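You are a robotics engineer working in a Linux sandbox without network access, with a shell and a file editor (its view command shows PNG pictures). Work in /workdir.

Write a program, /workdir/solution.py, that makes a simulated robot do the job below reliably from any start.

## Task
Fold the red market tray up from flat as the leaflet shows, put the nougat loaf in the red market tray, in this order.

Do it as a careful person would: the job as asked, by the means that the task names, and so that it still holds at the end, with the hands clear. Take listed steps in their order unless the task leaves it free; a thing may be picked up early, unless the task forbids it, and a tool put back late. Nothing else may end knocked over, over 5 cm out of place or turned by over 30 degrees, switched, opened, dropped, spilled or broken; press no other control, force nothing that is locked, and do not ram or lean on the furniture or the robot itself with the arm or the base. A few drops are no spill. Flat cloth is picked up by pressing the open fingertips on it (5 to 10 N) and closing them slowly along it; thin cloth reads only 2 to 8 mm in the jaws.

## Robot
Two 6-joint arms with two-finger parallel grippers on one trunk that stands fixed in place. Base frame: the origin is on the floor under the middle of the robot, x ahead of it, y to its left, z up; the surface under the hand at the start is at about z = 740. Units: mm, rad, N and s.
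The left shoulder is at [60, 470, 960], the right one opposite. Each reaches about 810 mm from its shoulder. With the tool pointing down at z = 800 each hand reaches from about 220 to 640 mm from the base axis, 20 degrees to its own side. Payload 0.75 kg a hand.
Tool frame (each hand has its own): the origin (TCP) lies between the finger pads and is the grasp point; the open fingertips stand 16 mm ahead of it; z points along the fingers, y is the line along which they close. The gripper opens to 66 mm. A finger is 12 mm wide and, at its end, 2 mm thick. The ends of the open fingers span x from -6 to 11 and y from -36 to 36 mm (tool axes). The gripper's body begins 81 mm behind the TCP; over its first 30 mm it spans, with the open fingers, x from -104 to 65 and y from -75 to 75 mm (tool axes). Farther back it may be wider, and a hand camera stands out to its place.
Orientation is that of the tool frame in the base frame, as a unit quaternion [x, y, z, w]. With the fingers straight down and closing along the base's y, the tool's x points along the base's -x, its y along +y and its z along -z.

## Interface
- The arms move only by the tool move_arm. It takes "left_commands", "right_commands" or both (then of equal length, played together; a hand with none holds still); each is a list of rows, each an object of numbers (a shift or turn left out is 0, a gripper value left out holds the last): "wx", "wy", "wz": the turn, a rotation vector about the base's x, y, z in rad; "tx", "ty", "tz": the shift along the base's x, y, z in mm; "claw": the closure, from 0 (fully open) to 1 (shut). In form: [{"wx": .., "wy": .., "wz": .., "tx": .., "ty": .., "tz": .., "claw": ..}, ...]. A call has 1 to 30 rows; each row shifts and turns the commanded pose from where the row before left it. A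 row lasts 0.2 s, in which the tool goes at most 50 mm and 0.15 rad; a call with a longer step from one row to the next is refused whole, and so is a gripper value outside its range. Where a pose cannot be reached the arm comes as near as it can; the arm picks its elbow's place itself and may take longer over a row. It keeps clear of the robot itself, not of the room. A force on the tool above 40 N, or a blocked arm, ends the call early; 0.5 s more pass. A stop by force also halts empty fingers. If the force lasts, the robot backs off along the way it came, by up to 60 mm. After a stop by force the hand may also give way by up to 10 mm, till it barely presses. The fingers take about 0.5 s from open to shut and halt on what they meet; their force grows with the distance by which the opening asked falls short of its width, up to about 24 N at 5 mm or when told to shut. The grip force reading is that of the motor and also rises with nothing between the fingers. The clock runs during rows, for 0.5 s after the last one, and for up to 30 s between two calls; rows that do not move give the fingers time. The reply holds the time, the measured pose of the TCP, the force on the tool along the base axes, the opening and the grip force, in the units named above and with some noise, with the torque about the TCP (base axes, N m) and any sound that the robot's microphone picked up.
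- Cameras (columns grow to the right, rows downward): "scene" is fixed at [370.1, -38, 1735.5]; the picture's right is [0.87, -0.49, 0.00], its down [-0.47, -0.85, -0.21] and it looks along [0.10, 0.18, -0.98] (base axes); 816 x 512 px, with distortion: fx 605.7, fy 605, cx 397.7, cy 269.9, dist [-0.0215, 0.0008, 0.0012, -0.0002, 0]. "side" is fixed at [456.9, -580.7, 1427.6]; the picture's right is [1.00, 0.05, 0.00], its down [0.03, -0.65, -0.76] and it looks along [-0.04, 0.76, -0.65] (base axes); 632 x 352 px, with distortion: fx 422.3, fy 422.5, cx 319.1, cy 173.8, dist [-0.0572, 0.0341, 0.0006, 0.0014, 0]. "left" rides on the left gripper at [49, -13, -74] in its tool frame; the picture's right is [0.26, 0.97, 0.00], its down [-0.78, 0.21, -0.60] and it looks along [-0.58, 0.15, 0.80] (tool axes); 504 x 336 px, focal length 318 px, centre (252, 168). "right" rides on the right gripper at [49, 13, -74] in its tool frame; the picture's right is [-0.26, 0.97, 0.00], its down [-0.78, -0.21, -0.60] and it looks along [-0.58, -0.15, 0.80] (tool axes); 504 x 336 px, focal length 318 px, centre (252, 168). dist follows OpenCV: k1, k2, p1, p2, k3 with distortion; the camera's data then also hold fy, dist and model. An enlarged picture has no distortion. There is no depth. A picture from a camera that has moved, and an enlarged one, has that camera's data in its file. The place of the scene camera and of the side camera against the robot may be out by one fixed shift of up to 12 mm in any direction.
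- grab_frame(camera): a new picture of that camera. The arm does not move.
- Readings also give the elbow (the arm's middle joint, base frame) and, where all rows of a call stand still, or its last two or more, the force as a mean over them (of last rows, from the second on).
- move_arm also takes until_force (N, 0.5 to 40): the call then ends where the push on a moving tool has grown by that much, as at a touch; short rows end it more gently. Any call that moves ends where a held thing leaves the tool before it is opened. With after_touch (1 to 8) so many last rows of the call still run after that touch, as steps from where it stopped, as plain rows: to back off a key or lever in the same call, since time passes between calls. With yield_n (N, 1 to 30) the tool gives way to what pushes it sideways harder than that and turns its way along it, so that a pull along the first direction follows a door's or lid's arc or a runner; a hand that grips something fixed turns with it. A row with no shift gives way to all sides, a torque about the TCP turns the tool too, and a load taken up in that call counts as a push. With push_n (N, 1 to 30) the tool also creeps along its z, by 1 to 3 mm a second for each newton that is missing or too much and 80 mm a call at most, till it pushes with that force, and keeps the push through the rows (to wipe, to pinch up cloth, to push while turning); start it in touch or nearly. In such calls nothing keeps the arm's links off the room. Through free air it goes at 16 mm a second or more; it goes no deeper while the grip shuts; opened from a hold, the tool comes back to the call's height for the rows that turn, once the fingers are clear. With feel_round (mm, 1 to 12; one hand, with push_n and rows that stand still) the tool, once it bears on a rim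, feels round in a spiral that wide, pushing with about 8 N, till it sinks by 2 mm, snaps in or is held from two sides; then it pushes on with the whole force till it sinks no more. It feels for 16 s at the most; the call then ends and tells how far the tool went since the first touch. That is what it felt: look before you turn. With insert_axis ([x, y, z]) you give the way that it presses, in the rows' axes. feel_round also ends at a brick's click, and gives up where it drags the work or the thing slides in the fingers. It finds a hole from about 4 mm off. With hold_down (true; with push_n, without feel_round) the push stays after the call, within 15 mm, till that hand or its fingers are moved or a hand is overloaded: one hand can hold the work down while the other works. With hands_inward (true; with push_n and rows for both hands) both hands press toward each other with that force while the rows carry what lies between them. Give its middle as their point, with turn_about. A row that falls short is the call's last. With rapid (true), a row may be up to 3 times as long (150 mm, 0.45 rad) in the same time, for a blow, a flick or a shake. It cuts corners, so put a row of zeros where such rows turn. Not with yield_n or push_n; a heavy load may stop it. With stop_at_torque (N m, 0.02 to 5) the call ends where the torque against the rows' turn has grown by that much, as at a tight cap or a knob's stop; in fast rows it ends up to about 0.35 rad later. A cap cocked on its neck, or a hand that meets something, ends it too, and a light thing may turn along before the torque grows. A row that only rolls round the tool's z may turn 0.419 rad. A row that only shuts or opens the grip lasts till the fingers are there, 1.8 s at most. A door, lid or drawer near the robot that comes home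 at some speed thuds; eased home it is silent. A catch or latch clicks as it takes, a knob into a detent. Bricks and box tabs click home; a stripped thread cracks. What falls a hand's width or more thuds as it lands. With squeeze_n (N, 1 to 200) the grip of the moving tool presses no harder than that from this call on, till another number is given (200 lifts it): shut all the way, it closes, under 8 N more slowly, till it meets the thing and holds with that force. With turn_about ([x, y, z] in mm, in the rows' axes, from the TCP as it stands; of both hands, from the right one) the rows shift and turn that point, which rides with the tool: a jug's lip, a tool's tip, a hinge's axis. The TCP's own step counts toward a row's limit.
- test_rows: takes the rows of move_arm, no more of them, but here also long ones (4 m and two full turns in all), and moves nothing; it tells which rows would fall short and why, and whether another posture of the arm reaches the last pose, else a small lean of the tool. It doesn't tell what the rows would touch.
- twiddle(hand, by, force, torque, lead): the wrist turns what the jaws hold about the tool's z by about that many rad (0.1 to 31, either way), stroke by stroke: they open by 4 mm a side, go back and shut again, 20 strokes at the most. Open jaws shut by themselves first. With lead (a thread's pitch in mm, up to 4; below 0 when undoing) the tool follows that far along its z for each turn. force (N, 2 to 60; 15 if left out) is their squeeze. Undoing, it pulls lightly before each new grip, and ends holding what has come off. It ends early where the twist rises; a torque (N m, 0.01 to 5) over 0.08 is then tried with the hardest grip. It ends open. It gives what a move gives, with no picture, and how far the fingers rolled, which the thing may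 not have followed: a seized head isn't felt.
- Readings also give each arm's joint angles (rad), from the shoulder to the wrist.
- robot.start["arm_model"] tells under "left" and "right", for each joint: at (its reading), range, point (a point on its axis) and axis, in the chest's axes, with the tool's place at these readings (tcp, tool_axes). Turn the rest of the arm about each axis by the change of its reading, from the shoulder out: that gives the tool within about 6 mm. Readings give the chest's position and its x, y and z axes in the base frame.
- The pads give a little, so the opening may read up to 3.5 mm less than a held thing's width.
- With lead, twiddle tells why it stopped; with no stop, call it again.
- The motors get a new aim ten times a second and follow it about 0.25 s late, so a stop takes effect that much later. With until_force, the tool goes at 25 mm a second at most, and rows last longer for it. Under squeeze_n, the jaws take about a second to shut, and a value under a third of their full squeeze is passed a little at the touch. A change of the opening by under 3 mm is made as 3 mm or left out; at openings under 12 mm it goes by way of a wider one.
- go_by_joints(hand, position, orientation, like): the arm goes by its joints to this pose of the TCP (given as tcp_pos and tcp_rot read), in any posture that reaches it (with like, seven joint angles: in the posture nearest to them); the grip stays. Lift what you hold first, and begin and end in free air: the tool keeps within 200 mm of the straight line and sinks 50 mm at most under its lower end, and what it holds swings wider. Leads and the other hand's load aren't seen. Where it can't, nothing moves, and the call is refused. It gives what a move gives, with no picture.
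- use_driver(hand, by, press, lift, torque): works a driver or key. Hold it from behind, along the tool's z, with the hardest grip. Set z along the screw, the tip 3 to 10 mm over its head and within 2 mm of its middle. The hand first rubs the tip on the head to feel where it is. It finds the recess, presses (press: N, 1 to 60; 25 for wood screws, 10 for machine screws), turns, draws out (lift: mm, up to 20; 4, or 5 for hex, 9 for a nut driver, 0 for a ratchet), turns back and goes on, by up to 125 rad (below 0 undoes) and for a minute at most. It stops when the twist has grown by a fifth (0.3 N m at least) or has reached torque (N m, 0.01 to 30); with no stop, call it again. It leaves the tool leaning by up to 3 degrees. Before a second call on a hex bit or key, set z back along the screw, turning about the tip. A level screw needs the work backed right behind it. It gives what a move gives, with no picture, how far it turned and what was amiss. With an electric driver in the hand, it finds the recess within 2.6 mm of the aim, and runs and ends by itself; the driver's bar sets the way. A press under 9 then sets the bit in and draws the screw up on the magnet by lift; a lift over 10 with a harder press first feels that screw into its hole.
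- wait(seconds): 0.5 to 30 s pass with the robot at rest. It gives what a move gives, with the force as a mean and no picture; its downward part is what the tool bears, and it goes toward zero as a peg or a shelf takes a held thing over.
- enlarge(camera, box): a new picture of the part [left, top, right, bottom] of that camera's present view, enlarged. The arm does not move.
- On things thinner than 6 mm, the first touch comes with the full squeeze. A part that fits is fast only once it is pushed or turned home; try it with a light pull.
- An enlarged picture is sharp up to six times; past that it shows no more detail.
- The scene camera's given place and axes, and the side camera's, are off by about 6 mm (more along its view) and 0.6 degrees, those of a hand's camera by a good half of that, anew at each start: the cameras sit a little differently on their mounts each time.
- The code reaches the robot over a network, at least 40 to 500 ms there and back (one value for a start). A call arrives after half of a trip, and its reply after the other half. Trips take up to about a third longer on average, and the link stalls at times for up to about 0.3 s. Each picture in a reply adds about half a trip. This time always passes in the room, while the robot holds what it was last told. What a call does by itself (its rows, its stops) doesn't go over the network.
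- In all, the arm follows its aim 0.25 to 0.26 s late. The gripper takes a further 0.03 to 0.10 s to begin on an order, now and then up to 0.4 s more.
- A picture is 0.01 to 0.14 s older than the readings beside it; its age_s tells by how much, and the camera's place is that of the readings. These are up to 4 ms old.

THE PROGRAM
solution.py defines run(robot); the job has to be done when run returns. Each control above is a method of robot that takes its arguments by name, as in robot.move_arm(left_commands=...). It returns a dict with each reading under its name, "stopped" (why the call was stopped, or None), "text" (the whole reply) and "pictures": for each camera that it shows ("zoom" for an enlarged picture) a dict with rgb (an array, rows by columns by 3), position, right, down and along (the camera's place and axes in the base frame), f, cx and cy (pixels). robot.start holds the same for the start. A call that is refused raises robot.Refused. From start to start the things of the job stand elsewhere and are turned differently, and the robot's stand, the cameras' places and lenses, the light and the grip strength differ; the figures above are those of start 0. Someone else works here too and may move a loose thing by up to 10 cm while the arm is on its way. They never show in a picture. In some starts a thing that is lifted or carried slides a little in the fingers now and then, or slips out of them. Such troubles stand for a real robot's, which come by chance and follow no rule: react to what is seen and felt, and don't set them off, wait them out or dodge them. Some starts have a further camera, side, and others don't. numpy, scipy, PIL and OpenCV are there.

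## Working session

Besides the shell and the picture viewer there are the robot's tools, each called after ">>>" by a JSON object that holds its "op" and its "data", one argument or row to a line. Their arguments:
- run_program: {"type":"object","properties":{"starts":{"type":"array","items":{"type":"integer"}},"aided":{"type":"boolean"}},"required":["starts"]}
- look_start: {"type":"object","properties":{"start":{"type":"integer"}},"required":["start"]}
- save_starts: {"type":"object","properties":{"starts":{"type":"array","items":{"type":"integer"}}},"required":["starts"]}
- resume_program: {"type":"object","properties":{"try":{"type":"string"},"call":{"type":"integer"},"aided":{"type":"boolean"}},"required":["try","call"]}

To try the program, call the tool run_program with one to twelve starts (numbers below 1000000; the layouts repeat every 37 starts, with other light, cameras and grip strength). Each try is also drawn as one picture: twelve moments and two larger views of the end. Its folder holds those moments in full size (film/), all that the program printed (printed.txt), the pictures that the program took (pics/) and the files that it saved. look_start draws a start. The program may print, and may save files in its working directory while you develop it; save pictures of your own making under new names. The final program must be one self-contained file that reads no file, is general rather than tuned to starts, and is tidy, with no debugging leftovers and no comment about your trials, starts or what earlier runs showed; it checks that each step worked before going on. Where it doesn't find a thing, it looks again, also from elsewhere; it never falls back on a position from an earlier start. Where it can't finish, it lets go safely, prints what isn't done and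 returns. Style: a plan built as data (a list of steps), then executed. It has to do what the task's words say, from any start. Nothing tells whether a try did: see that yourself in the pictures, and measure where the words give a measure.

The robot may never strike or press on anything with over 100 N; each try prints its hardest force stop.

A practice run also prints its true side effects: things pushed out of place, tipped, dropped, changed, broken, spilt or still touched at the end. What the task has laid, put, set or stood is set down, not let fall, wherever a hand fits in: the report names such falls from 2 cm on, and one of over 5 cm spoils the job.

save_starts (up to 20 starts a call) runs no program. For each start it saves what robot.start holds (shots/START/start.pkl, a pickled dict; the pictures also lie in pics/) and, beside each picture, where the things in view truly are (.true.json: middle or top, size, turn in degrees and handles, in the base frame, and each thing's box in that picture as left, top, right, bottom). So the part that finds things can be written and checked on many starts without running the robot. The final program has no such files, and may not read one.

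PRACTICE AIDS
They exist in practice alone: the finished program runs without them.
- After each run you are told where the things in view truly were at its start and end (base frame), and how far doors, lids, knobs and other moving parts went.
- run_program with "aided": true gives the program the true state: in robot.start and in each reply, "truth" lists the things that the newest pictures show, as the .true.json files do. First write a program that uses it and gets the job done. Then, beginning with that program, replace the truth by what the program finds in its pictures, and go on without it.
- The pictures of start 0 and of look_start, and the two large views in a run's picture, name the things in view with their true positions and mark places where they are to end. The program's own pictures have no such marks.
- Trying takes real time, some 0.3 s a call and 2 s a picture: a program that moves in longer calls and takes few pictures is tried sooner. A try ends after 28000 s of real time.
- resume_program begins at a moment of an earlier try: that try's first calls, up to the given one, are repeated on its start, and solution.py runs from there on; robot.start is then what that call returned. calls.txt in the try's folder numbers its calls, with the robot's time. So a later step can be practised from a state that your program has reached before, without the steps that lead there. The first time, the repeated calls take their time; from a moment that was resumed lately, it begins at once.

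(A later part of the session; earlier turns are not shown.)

View /workdir/dev/a.png

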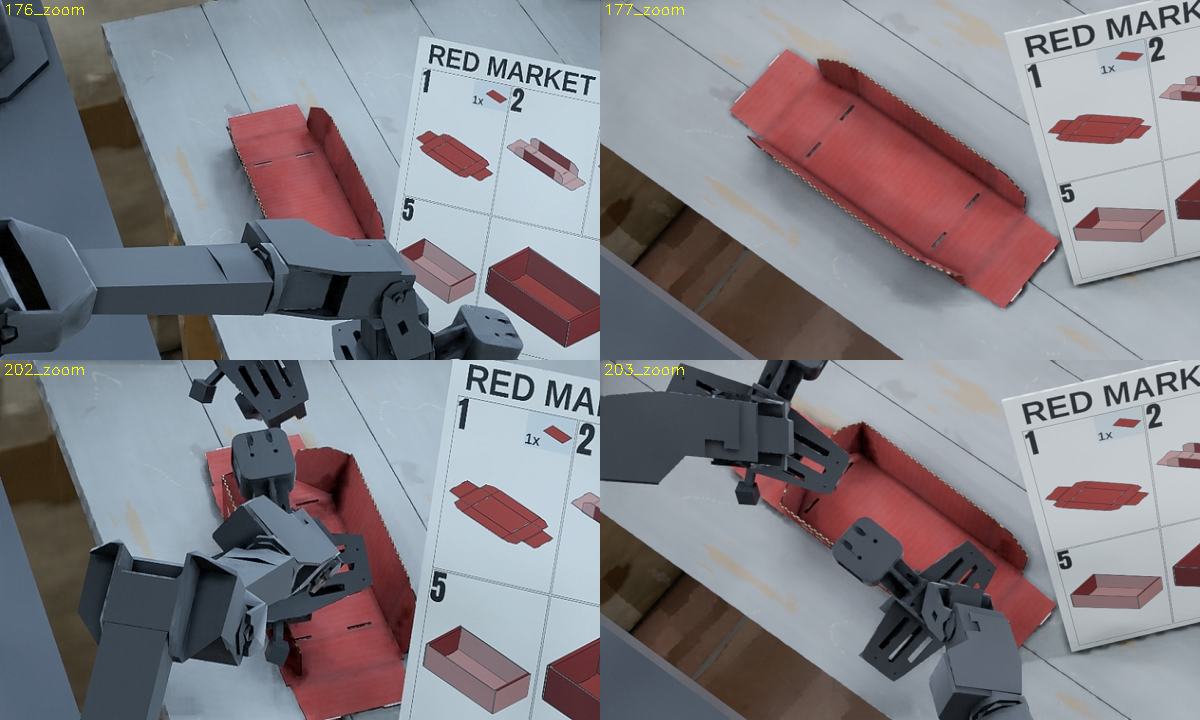

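```bash
cd /workdir; wc -l src/*.py dev/*.py; cat src/a_core.py
```

```text
   290 src/a_core.py
   268 src/b_vision.py
    56 src/c_skills.py
   237 src/d_fold.py
    14 dev/an1.py
    26 dev/an2.py
     5 dev/base.py
    45 dev/dbg.py
    24 dev/e1.py
    18 dev/e10.py
    12 dev/e11.py
    36 dev/e12.py
    28 dev/e13.py
    36 dev/e14.py
    30 dev/e15.py
    50 dev/e16.py
    58 dev/e17.py
    16 dev/e18.py
     6 dev/e19.py
    24 dev/e2.py
    16 dev/e3.py
    16 dev/e4.py
    24 dev/e5.py
    25 dev/e6.py
    30 dev/e7.py
    24 dev/e8.py
    45 dev/e9.py
    31 dev/fit1.py
    27 dev/fit2.py
    23 dev/kin.py
    53 dev/lib0.py
    85 dev/lib1.py
   109 dev/lib2.py
     7 dev/mk.py
    15 dev/mont.py
    42 dev/pnp.py
    10 dev/reach.py
    16 dev/rect.py
    16 dev/sheet.py
    19 dev/t1.py
    21 dev/t2.py
    14 dev/top.py
  1947 total
"""Fold the red market tray up from flat and put the nougat loaf into it.

Lengths are in mm, forces in N and angles in degrees (joint angles in rad).
A pose is a 4 x 4 matrix.
"""
from collections import namedtuple

import cv2
import numpy as np
from scipy.ndimage import map_coordinates
from scipy.optimize import least_squares
from scipy.spatial.transform import Rotation

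TABLE = 740.0
HANDS = ("left", "right")


class Failed(Exception):
    """A step could not be done."""


# ---------------------------------------------------------------- poses

def vec(*values):
    return np.array(values, float)


def shift(x=0.0, y=0.0, z=0.0):
    pose = np.eye(4)
    pose[:3, 3] = x, y, z
    return pose


def turn(rotvec):
    pose = np.eye(4)
    pose[:3, :3] = cv2.Rodrigues(np.array(rotvec, float))[0]
    return pose


def rot_x(degrees):
    return turn([np.radians(degrees), 0, 0])


def rot_y(degrees):
    return turn([0, np.radians(degrees), 0])


def rot_z(degrees):
    return turn([0, 0, np.radians(degrees)])


def inverse(pose):
    return np.linalg.inv(pose)


def carry(pose, points):
    return np.asarray(points, float) @ pose[:3, :3].T + pose[:3, 3]


def difference(to, start):
    """Shift and rotation vector, in base axes, that lead from one pose to another."""
    rotvec = Rotation.from_matrix(to[:3, :3] @ start[:3, :3].T).as_rotvec()
    return np.r_[to[:3, 3] - start[:3, 3], rotvec]


def displaced(pose, step):
    """The pose after a shift and a turn about its own origin, both in base axes."""
    moved = turn(step[3:]) @ pose
    moved[:3, 3] = pose[:3, 3] + step[:3]
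    return moved


def wrap(degrees, period=360):
    return (degrees + period / 2) % period - period / 2


DOWN = np.diag([-1.0, 1.0, -1.0, 1.0])      # fingers straight down, closing along y
TIP = vec(0, 0, 16)                         # between the fingertips, in the tool frame
WRIST = vec(0, 0, -200)                     # where the wrist's axes meet
OPEN = 66.0
# Corners of the gripper's body in the tool frame: its rail and the cameras on either side.
BODY = np.array([(x, side * y, z) for x, y in ((15, 75), (-15, 75), (65, 22), (-104, 25))
                 for side in (1, -1) for z in (-81, -115)], float)
PLATFORM = (190.0, 835.0)                   # front edge and top of the robot's own platform
BACK = 590.0                                # the hands keep this side of the table's back part


# ---------------------------------------------------------------- arms

# A waypoint: the pose of the working point of the tool, the force that it is to exert
# there (base axes) and the opening of the jaws.
Way = namedtuple("Way", "pose force opening", defaults=(None, None))


class Arm:
    """Kinematics of one arm, with the give and the friction of its joints."""

    JOINTS = [0, 1, 3, 4, 5, 6]
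    STIFFNESS = vec(43, 265, 227, 10.4, 37, 10.4)               # N m / rad
    DEAD_BAND = vec(1.9, 12.4, 6.8, 3.8, 2.9, 3.2) / 1000       # rad

    def __init__(self, name, start):
        model = start["arm_model"][name]
        chest = np.round(start["chest position"])
        self.name = name
        self.side = 1 if name == "left" else -1
        self.home = np.array(model["at"])[self.JOINTS]
        self.limits = np.array(model["range"])[self.JOINTS]
        self.points = np.array(model["point"])[self.JOINTS] + chest
        self.axes = np.array(model["axis"], float)[self.JOINTS]
        self.axes /= np.linalg.norm(self.axes, axis=1)[:, None]
        self.home_tool = shift(*(model["tcp"] + chest)) @ turn(
            Rotation.from_matrix(np.transpose(model["tool_axes"])).as_rotvec())
        self.zero = np.zeros(6)         # what the joint readings are off by
        self.slack = np.zeros(6)        # the side of its dead band that each joint is on
        self.trim = np.zeros(6)         # what the tool was off by after the latest free moves
        self.read(start)
        self.mount = inverse(self.reading) @ camera_pose(start["pictures"][name])
        self.command = shift(*self.reading[:3, 3] + vec(0, 0, 7)) @ DOWN
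        self.aim = self.tool

    def read(self, reply):
        rotvec = Rotation.from_quat(reply[self.name + "_tcp_rot"]).as_rotvec()
        self.reading = shift(*reply[self.name + "_tcp_pos"]) @ turn(rotvec)
        self.angles = self.solve(self.reading, np.array(reply[self.name + "_joint angles"])[self.JOINTS])
        self.force = np.array(reply[self.name + "_ft_force"])
        self.moment = np.array(reply[self.name + "_moment"])
        self.opening = reply[self.name + "_grip_width"]

    @property
    def tool(self):
        """Where the tool truly is."""
        return self.forward(self.angles + self.zero)[0]

    def forward(self, angles):
        """The tool's pose, and a point on and the direction of each joint's axis."""
        pose, points, axes = np.eye(4), [], []
        for point, axis, angle in zip(self.points, self.axes, angles - self.home):
            points.append(carry(pose, point))
            axes.append(pose[:3, :3] @ axis)
            pose = pose @ shift(*point) @ turn(axis * angle) @ shift(*-point)
        return pose @ self.home_tool, np.array(points), np.array(axes)

    def solve(self, pose, angles):
        for _ in range(40):
            tool, points, axes = self.forward(angles)
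            error = difference(pose, tool)
            if np.abs(error[:3]).max() < 0.01 and np.abs(error[3:]).max() < 5e-5:
                break
            jacobian = np.c_[np.cross(axes, tool[:3, 3] - points), axes].T
            step = np.linalg.lstsq(jacobian, error, rcond=None)[0]
            angles = angles + step * min(1, 0.3 / np.abs(step).max())
        return angles

    def posture(self, tool):
        """The joint angles for a pose, with the elbow up and the wrist bent forward."""
        x, y, _ = carry(tool, WRIST) - self.points[1]
        angles = vec(-np.arctan2(y, x), 0.3, 1.3, 0, 1.3, 0)
        upright = self.forward(angles)[0]
        upright[:3, 3] += carry(tool, WRIST) - carry(upright, WRIST)
        angles = self.solve(upright, angles)
        now, _, axes = self.forward(np.r_[angles[:3], 0, 0, 0])
        basis = np.transpose([axes[3], axes[4], np.cross(axes[3], axes[4])])
        angles[3:] = Rotation.from_matrix(basis.T @ tool[:3, :3] @ now[:3, :3].T @ basis).as_euler("XYX")
        return self.solve(tool, angles)

    def strain(self, pose):
        """How awkward it is to have the fingertips at a pose: up to 1 will do."""
        tool = pose @ shift(*-TIP)
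        stretch = self.stretch(tool)
        if stretch > 585:
            return stretch / 400
        roll, bend, spin = np.abs(self.posture(tool)[3:])
        x, _, z = carry(tool, BODY).T
        return max((stretch - 480) / 85, (360 - stretch) / 120, (1 - bend) / 0.65, (bend - 1.6) / 0.5,
                   (roll - 1) / 1.0, (spin - 1.8) / 1.1, (TABLE + 40 - z.min()) / 32,
                   (70 - np.maximum(x - PLATFORM[0], z - PLATFORM[1]).min()) / 50,
                   ((x - 0.2 * (z - TABLE)).max() - BACK + 70) / 65)

    def stretch(self, tool):
        """Distance of the wrist from the shoulder; the arm is straight at about 600."""
        return np.linalg.norm(carry(tool, WRIST) - self.points[1])

    def command_for(self, angles, force, point):
        """The pose to command so that the joints rest at these angles and exert the force."""
        tool, points, axes = self.forward(angles)
        loads = [((points[2] + points[4]) / 2, vec(0, 0, 10.0), 3),
                 (points[4] + 0.45 * (tool[:3, 3] - points[4]), vec(0, 0, 1.57), 6)]
        if force is not None:
            loads.append((carry(tool, point), force, 6))
        torque = np.zeros(6)
        for place, load, n in loads:
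            torque[:n] += np.sum(np.cross(place - points[:n], load) * axes[:n], axis=1) / 1000
        aim = angles - self.zero + self.DEAD_BAND * self.slack + torque / self.STIFFNESS
        return displaced(self.forward(aim)[0], -self.trim)

    def plan(self, ways, point, step):
        """Commanded poses and openings, row by row, that take the working point along the ways."""
        angles = self.solve(self.aim, self.angles + self.zero)
        here, rows = self.aim @ shift(*point), []
        for way in ways:
            whole = difference(way.pose, here)
            count = int(np.ceil(max(np.linalg.norm(whole[:3]) / step, np.linalg.norm(whole[3:]) / 0.11, 1)))
            for i in range(1, count + 1):
                self.aim = displaced(here, whole * i / count) @ shift(*-point)
                before, angles = angles, self.solve(self.aim, angles)
                self.slack = np.clip(self.slack + (angles - before) / 0.001, -1, 1)
                if way.force is not None and way.force[2] < 0:
                    self.slack[1] = 1
                rows.append((self.command_for(angles, way.force, point), way.opening))
            here = way.pose
        return rows

    def row(self, command, opening):
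        step = difference(command, self.command)
        step[:3] *= min(1, 49 / (np.linalg.norm(step[:3]) + 1e-9))
        step[3:] *= min(1, 0.149 / (np.linalg.norm(step[3:]) + 1e-9))
        self.command = displaced(self.command, step)
        row = dict(zip(("tx", "ty", "tz", "wx", "wy", "wz"), map(float, step)))
        if opening is not None:
            row["claw"] = float(np.clip(1 - opening / OPEN, 0, 1))
        return row


class Rig:
    """Both arms and the cameras."""

    def __init__(self, robot):
        self.robot = robot
        self.arms = {name: Arm(name, robot.start) for name in HANDS}
        self.left, self.right = self.arms.values()
        self.scene_error = np.zeros(6)
        self.reply = robot.start

    def take(self, reply):
        self.reply = reply
        if "left_tcp_pos" in reply:
            for arm in self.arms.values():
                arm.read(reply)
        return reply

    def move(self, paths, point=TIP, step=30, rest=0, free=False, **options):
        """Lead the arms along their ways. A free move touches nothing and refines the trim."""
        rows = {}
        for arm, ways in paths.items():
            if free:
                arm.aim = arm.tool
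            rows[arm] = arm.plan(ways, np.asarray(point, float), step)
        count = max(map(len, rows.values())) + rest + free
        for first in range(0, count, 30):
            commands = {arm.name + "_commands": [arm.row(*planned[min(i, len(planned) - 1)])
                                                 for i in range(first, min(count, first + 30))]
                        for arm, planned in rows.items()}
            if self.take(self.robot.move_arm(**commands, **options))["stopped"]:
                for arm in paths:
                    arm.command, arm.aim, arm.trim = arm.reading, arm.tool, np.zeros(6)
                return False
        if free:
            for arm in paths:
                arm.trim += 0.7 * difference(arm.tool, arm.aim)
        return True

    def travel(self, goals, opening=None, **options):
        """Take the fingertips to these poses through free air, joint by joint."""
        paths = {}
        for arm, pose in goals.items():
            start, end = arm.angles + arm.zero, arm.posture(pose @ shift(*-TIP))
            sweep = np.abs(end - start) @ vec(11, 11, 9, 7, 7, 7)
            paths[arm] = [Way(arm.forward(angles)[0] @ shift(*TIP), opening=opening)
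                          for angles in np.linspace(start, end, int(sweep / 1.5) + 2)[1:]]
        return self.move(paths, step=40, free=True, **options)

    def hand_view(self, arm):
        picture = self.take(self.robot.grab_frame(camera=arm.name))["pictures"][arm.name]
        return View(picture, arm.tool @ arm.mount)

    def scene_view(self, centre=None, radius=None):
        """The whole scene without distortion, or the part of it round a place."""
        camera = self.robot.start["pictures"]["scene"]
        height, width = camera["rgb"].shape[:2]
        box = [0, 0, width, height]
        if centre is not None:
            x, y, z = carry(inverse(camera_pose(camera)), centre)
            half = min(radius * camera["f"] / z, height / 2) * vec(width / height, 1)
            middle = np.clip(vec(camera["cx"], camera["cy"]) + camera["f"] * vec(x, y) / z,
                             half, vec(width, height) - half)
            box = [int(v) for v in (*(middle - half), *(middle + half))]
        picture = self.take(self.robot.enlarge(camera="scene", box=box))["pictures"]["zoom"]
        return View(picture, displaced(camera_pose(picture), self.scene_error))
```

```bash
cd /workdir; cat src/b_vision.py src/c_skills.py
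```

```text
# ---------------------------------------------------------------- pictures

def camera_pose(picture):
    axes = np.transpose([picture["right"], picture["down"], picture["along"]])
    return shift(*picture["position"]) @ turn(Rotation.from_matrix(axes).as_rotvec())


class View:
    """A picture without distortion, its camera, and what is card and what is table in it."""

    def __init__(self, picture, pose):
        self.pose = pose
        self.focal = picture["f"]
        self.centre = vec(picture["cx"], picture["cy"]) - 0.5
        self.rgb = picture["rgb"].astype(np.float32)
        red, green, blue = np.moveaxis(self.rgb, 2, 0)
        self.redness = red - (green + blue) / 2
        self.card = self.redness > 0.35 * red + 8
        self.light = green / np.percentile(green[~self.card], 80)

    def project(self, points, pose=None):
        local = carry(inverse(self.pose if pose is None else pose), points)
        return self.centre + self.focal * local[..., :2] / np.maximum(local[..., 2:], 1)

    def sample(self, image, pixels):
        return map_coordinates(image, [pixels[..., 1], pixels[..., 0]], order=1, cval=np.nan)


# ---------------------------------------------------------------- the tray

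# The tray's frame lies on the table under the middle of the floor, x along the tray.
CARD = 2.0                          # thickness
HALF_LENGTH, HALF_WIDTH = 90.5, 52.0
HEIGHT = 47.0
EAR_CREASE, TOP_CREASE, INNER_CREASE, FLAP_END = 88.5, 137.5, 142.0, 188.1

Panel = namedtuple("Panel", "parent crease outward corners")


def blank_panels():
    """The panels of the flat blank. Ends are numbered by the sign of x, sides by that of y."""
    def mirrored(half):
        return [(x, y) for x, y in half] + [(x, -y) for x, y in reversed(half)]

    panels = {"floor": Panel(None, None, None, np.array(mirrored([(-90.5, 52), (90.5, 52)])))}
    for side in (1, -1):
        corners = np.array([(-88.7, 52), (88.7, 52), (88.7, 99.1), (-88.7, 99.1)]) * (1, side)
        panels["wall", side] = Panel("floor", vec(0, side * HALF_WIDTH, 1), vec(0, side, 0), corners)
        for end in (1, -1):
            corners = np.array([(88.5, 54), (133.4, 54), (136.4, 57), (136.4, 81.5), (111, 96), (88.5, 97.5)])
            panels["ear", end, side] = Panel(("wall", side), vec(end * EAR_CREASE, 0, 1), vec(end, 0, 0),
                                             corners * (end, side))
    for end in (1, -1):
        parent = "floor"
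        for name, half in (("outer", [(HALF_LENGTH, 53), (138.5, 53)]),
                           ("top", [(TOP_CREASE, 50), (INNER_CREASE, 49.8)]),
                           ("inner", [(INNER_CREASE, 49.8), (FLAP_END, 46.8)])):
            panels[name, end] = Panel(parent, vec(end * half[0][0], 0, 1), vec(end, 0, 0),
                                      np.array(mirrored(half)) * (end, 1))
            parent = name, end
    return panels


def rim_samples(corners, spacing=4.0):
    """Points along the edges of a panel, on its two faces, and the direction of the edge."""
    points, directions = [], []
    for a, b in zip(corners, np.roll(corners, -1, axis=0)):
        length = np.linalg.norm(b - a)
        for t in np.arange(3, length - 2, spacing) / length:
            x, y = a + (b - a) * t
            if not (abs(x) > FLAP_END - 0.1 and 15 < abs(y) < 40):      # the tabs stand out here
                points.append([(x, y, 0.1), (x, y, CARD - 0.1)])
                directions.append((*(b - a) / length, 0))
    return np.array(points), np.array(directions)


PANELS = blank_panels()
CREASES = [name for name in PANELS if name != "floor"]
RIMS = {name: rim_samples(panel.corners) for name, panel in PANELS.items()}


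class Tray:
    """Where the tray is and how far each crease is folded: x, y, yaw and the crease angles."""

    def __init__(self, values):
        self.values = np.array(values, float)

    def __getitem__(self, crease):
        return self.values[3 + CREASES.index(crease)]

    def __setitem__(self, crease, angle):
        self.values[3 + CREASES.index(crease)] = angle

    @property
    def pose(self):
        x, y, yaw = self.values[:3]
        return shift(x, y, TABLE) @ rot_z(yaw)

    def placed(self):
        """For each panel, the pose that takes its points from the flat blank to the base frame."""
        poses = {"floor": self.pose}
        for name, angle in zip(CREASES, self.values[3:]):
            parent, crease, outward, _ = PANELS[name]
            fold = turn(vec(outward[1], -outward[0], 0) * np.radians(angle))
            poses[name] = poses[parent] @ shift(*crease) @ fold @ shift(*-crease)
        return poses

    def folded(self, angles):
        """The tray with some of its creases at other angles."""
        return Tray([*self.values[:3], *(angles.get(name, self[name]) for name in CREASES)])

    def crease(self, name, along=0.0):
        """A frame on a crease, so far along the tray's x or y: its y points to the parent panel."""
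        parent, point, outward, _ = PANELS[name]
        point = point + along * np.abs(outward[[1, 0, 2]])
        return self.placed()[parent] @ shift(*point) @ rot_z(np.degrees(np.arctan2(outward[0], -outward[1])))

    def rim(self):
        poses = self.placed()
        return (np.concatenate([carry(poses[name], RIMS[name][0]) for name in PANELS]),
                np.concatenate([RIMS[name][1] @ poses[name][:3, :3].T for name in PANELS]))

    def silhouette(self, project, shape):
        mask = np.zeros(shape, np.uint8)
        for name, pose in self.placed().items():
            corners = [(x, y, z) for x, y in PANELS[name].corners for z in (0, CARD)]
            pixels = np.clip(project(carry(pose, corners)), -4000, 4000)
            cv2.fillConvexPoly(mask, cv2.convexHull(np.int32(pixels * 8)), 1, shift=3)
        return mask


def match_outline(view, pose, tray, reach):
    """Pair points on the tray's outline with the card's edge, looked for within reach pixels."""
    points, directions = tray.rim()
    pixels = view.project(points, pose)
    along = view.project(points[:, 0] + directions, pose) - pixels[:, 0]
    normals = along[:, ::-1] * (1, -1) / (np.linalg.norm(along, axis=1)[:, None] + 1e-9)
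    mask = tray.silhouette(lambda p: view.project(p, pose), view.card.shape).astype(np.float32)
    middle, half = pixels.mean(axis=1), np.abs(np.sum((pixels[:, 1] - pixels[:, 0]) * normals, axis=1)) / 2
    ahead, behind = (view.sample(mask, middle + normals * sign * (half + 3)[:, None]) for sign in (1, -1))
    normals *= np.where(ahead < 0.1, 1, -1)[:, None]
    index = np.flatnonzero((ahead < 0.1) & (behind > 0.9) | (behind < 0.1) & (ahead > 0.9))
    normals = normals[index]
    face = np.argmax(np.sum(pixels[index] * normals[:, None], axis=2), axis=1)
    pixels = pixels[index, face]

    steps = np.arange(-reach - 4, reach + 7)
    lines = pixels[:, None] + normals[:, None] * steps[:, None]
    redness, light = view.sample(view.redness, lines), view.sample(view.light, lines)
    card = view.sample(view.card.astype(np.float32), lines)
    i = np.arange(3, len(steps) - 6)
    level = (redness[:, i - 3] + redness[:, i + 4]) / 2
    edge = ((redness[:, i] >= level) & (redness[:, i + 1] < level) & (card[:, i - 3] > 0.9)
            & (redness[:, i + 4] < 0.35 * redness[:, i - 3]) & (light[:, i + 5] > 0.55))
    offsets = np.where(edge, steps[i] + (redness[:, i] - level) / (redness[:, i] - redness[:, i + 1] + 1e-6), 1e3)
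    offsets = offsets[np.arange(len(index)), np.abs(offsets).argmin(axis=1)]
    found = np.abs(offsets) <= reach
    return index[found], face[found], normals[found], (pixels + normals * offsets[:, None])[found]


Fit = namedtuple("Fit", "tray camera covariance count")


def fit_outline(views, tray, doubt, camera_doubt=(0, 0), reaches=(20, 12, 8, 5, 3, 3)):
    """Fit the tray's values, and a step of the camera, to the card's edges in the views.

    The doubts are the standard deviations of the first guess; 0 keeps a value as it is."""
    doubt = np.r_[doubt, np.repeat(camera_doubt, 3)]
    free = np.flatnonzero(doubt)

    def unpack(x):
        change = np.zeros(len(doubt))
        change[free] = x * doubt[free]
        return Tray(tray.values + change[:-6]), change[-6:]

    def misses(x):
        model, step = unpack(x)
        points = model.rim()[0]
        return np.concatenate([np.sum((view.project(points[index, face], displaced(view.pose, step)) - edge) * normals, 1)
                               for view, (index, face, normals, edge) in zip(views, pairs)])

    x = np.zeros(len(free))
    for reach in reaches:
        model, step = unpack(x)
        pairs = [match_outline(view, displaced(view.pose, step), model, reach) for view in views]
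        scale, miss = max(0.5, reach / 6), misses(x)
        jacobian = np.transpose([(misses(x + 1e-3 * unit) - miss) / 1e-3 for unit in np.eye(len(x))])
        for _ in range(4):
            weight = 0.25 / (scale ** 2 + miss ** 2)
            information = jacobian.T @ (jacobian * weight[:, None]) + np.eye(len(x))
            change = -np.linalg.solve(information, jacobian.T @ (weight * miss) + x)
            x, miss = x + change, miss + jacobian @ change
    covariance = np.zeros((len(doubt), len(doubt)))
    covariance[np.ix_(free, free)] = np.linalg.inv(information) * np.outer(doubt[free], doubt[free])
    return Fit(*unpack(x), covariance, int(np.sum(np.abs(miss) < 1)))


def search_tray(view, tray, yaws, cell=4.0):
    """The place and yaw at which the tray, folded as it is, covers the red in the view best."""
    xs, ys = np.arange(50, 850, cell), np.arange(-500, 650, cell)
    grid = np.stack([*np.meshgrid(xs, ys, indexing="ij"), np.full((len(xs), len(ys)), TABLE)], axis=2)
    evidence = np.where(view.card, 1, -1.0 * (view.light > 0.55)).astype(np.float32)
    evidence = np.nan_to_num(view.sample(evidence, view.project(grid)))
    eye, half = view.pose[:3, 3], int(210 / cell)

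    def shadow(points):
        """Where points appear on the table, in cells from the corner of the template."""
        on_table = eye + (points - eye) * (TABLE - eye[2]) / (points[:, 2:] - eye[2])
        return (on_table[:, :2] - tray.values[:2])[:, ::-1] / cell + half

    best = []
    for yaw in yaws:
        template = Tray([*tray.values[:2], yaw, *tray.values[3:]]).silhouette(shadow, (2 * half + 1,) * 2)
        score = cv2.filter2D(evidence, -1, template / np.float32(template.sum()), borderType=cv2.BORDER_CONSTANT)
        i, j = np.unravel_index(score.argmax(), score.shape)
        best.append((score[i, j], xs[i], ys[j], yaw))
    score, *place = max(best)
    return Tray([*place, *tray.values[3:]]), score


def doubts(place=0.0, yaw=0.0, creases=0.0, **_):
    return np.r_[place, place, yaw, np.broadcast_to(creases, len(CREASES))]


# ---------------------------------------------------------------- calibration

Sight = namedtuple("Sight", "arm angles camera weight")


def sight_of(arm, view, blank):
    """The pose of a hand's camera against the flat blank, or None where too little of it shows."""
    fit = fit_outline([view], blank, doubts(), (15, 0.07), (60, 45, 30, 20, 12, 8, 5, 3, 3))
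    if fit.count < 50:
        return None
    floor = np.diag(vec(0.2, 0.2, 0.2, 0.001, 0.001, 0.001) ** 2)
    weight = np.linalg.cholesky(np.linalg.inv(fit.covariance[-6:, -6:] / 4 + floor)).T
    return Sight(arm, arm.angles, inverse(blank.pose) @ displaced(view.pose, fit.camera), weight @ np.kron(np.eye(2), blank.pose[:3, :3]))


def calibrate(arms, mounts, groups):
    """Fit joint zeros, camera mounts and the blank's place to groups of (blank, sights of it)."""
    doubt = np.r_[np.tile(np.r_[np.radians(vec(1, 1, 1, 2, 2, 2)), 5, 5, 5, [0.007] * 3], len(arms)),
                  np.tile([15, 15, 2], len(groups))]

    def unpack(x):
        x = x * doubt
        hands = {arm: (x[12 * i:12 * i + 6], displaced(mounts[arm], x[12 * i + 6:12 * i + 12]))
                 for i, arm in enumerate(arms)}
        return hands, [blank.values[:3] + change for (blank, _), change in zip(groups, x[12 * len(arms):].reshape(-1, 3))]

    def misses(x):
        hands, places = unpack(x)
        found = [x]
        for (_, sights), place in zip(groups, places):
            to_blank = inverse(Tray(place).pose)
            for arm, angles, camera, weight in sights:
                zero, mount = hands[arm]
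                found.append(weight @ difference(to_blank @ arm.forward(angles + zero)[0] @ mount, camera))
        return np.concatenate(found)

    result = least_squares(misses, np.zeros(len(doubt)), loss="soft_l1", f_scale=2.5, max_nfev=15)
    hands, places = unpack(result.x)
    for arm in arms:
        arm.zero, arm.mount = hands[arm]
        arm.aim = arm.tool
    return places, np.sqrt(np.mean(result.fun[len(doubt):] ** 2))


# ---------------------------------------------------------------- the job

PARK = {1: shift(300, 430, 960) @ DOWN, -1: shift(300, -430, 960) @ DOWN}
COMFORT = 560.0         # the farthest that a wrist goes from its shoulder


def downward(newtons):
    return vec(0, 0, -newtons)


class Job:
    def __init__(self, robot):
        self.rig = Rig(robot)
        self.left, self.right = self.rig.left, self.rig.right
        self.mounts = {arm: arm.mount for arm in self.rig.arms.values()}
        self.sights = []
        self.tray = Tray([400, 100] + [0] * (1 + len(CREASES)))

    def park(self, *arms):
        self.rig.move({arm: [Way(PARK[arm.side], opening=OPEN)] for arm in arms}, point=(0, 0, 0), step=40, free=True)

    def find_blank(self):
        view = self.rig.scene_view()
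        self.tray, score = search_tray(view, self.tray, np.arange(0, 180, 4))
        self.tray = fit_outline([view], self.tray, doubts(10, 4), reaches=(8, 5, 3, 3)).tray

    def viewpoints(self, arm):
        """Varied poses of the tool from which the hand's camera sees the blank."""
        centre = self.tray.pose[:3, 3]
        towards = centre - arm.points[1]
        bearing = np.degrees(np.arctan2(towards[1], towards[0]))
        for yaw, roll, pitch in ((0, 0, 0), (65, -10, 15), (35, 25, -5), (0, 0, 28), (-35, -25, -5), (-70, 15, 15)):
            for share in (1, 0.8, 0.6, 0.4):
                tool = rot_z(bearing + arm.side * yaw * share) @ rot_x(arm.side * roll) @ rot_y(pitch * share - 25 * (1 - share)) @ DOWN
                camera = tool @ arm.mount
                tool[:3, 3] = centre - carry(camera, vec(0, -0.1, 1) * 290)
                if arm.stretch(tool) < COMFORT and tool[2, 3] > TABLE + 80 and tool[0, 3] > 220:
                    yield tool
                    break

    def calibrate(self):
        sights = []
        for arm in (self.left, self.right):
            for tool in self.viewpoints(arm):
                self.rig.move({arm: [Way(tool)]}, point=(0, 0, 0), step=40, free=True)
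                sights.append(sight_of(arm, self.rig.hand_view(arm), self.tray))
            self.park(arm)
        self.sights.append((self.tray, [sight for sight in sights if sight]))
        places, misfit = calibrate([self.left, self.right], self.mounts, self.sights)
        self.tray = Tray([*places[-1], *self.tray.values[3:]])
        self.park(self.left, self.right)
        view = self.rig.scene_view(self.tray.pose[:3, 3], 230)
        self.rig.scene_error += fit_outline([view], self.tray, doubts(), (10, 0.01), (60, 40, 20, 12, 8, 5, 3)).camera
        return misfit
```

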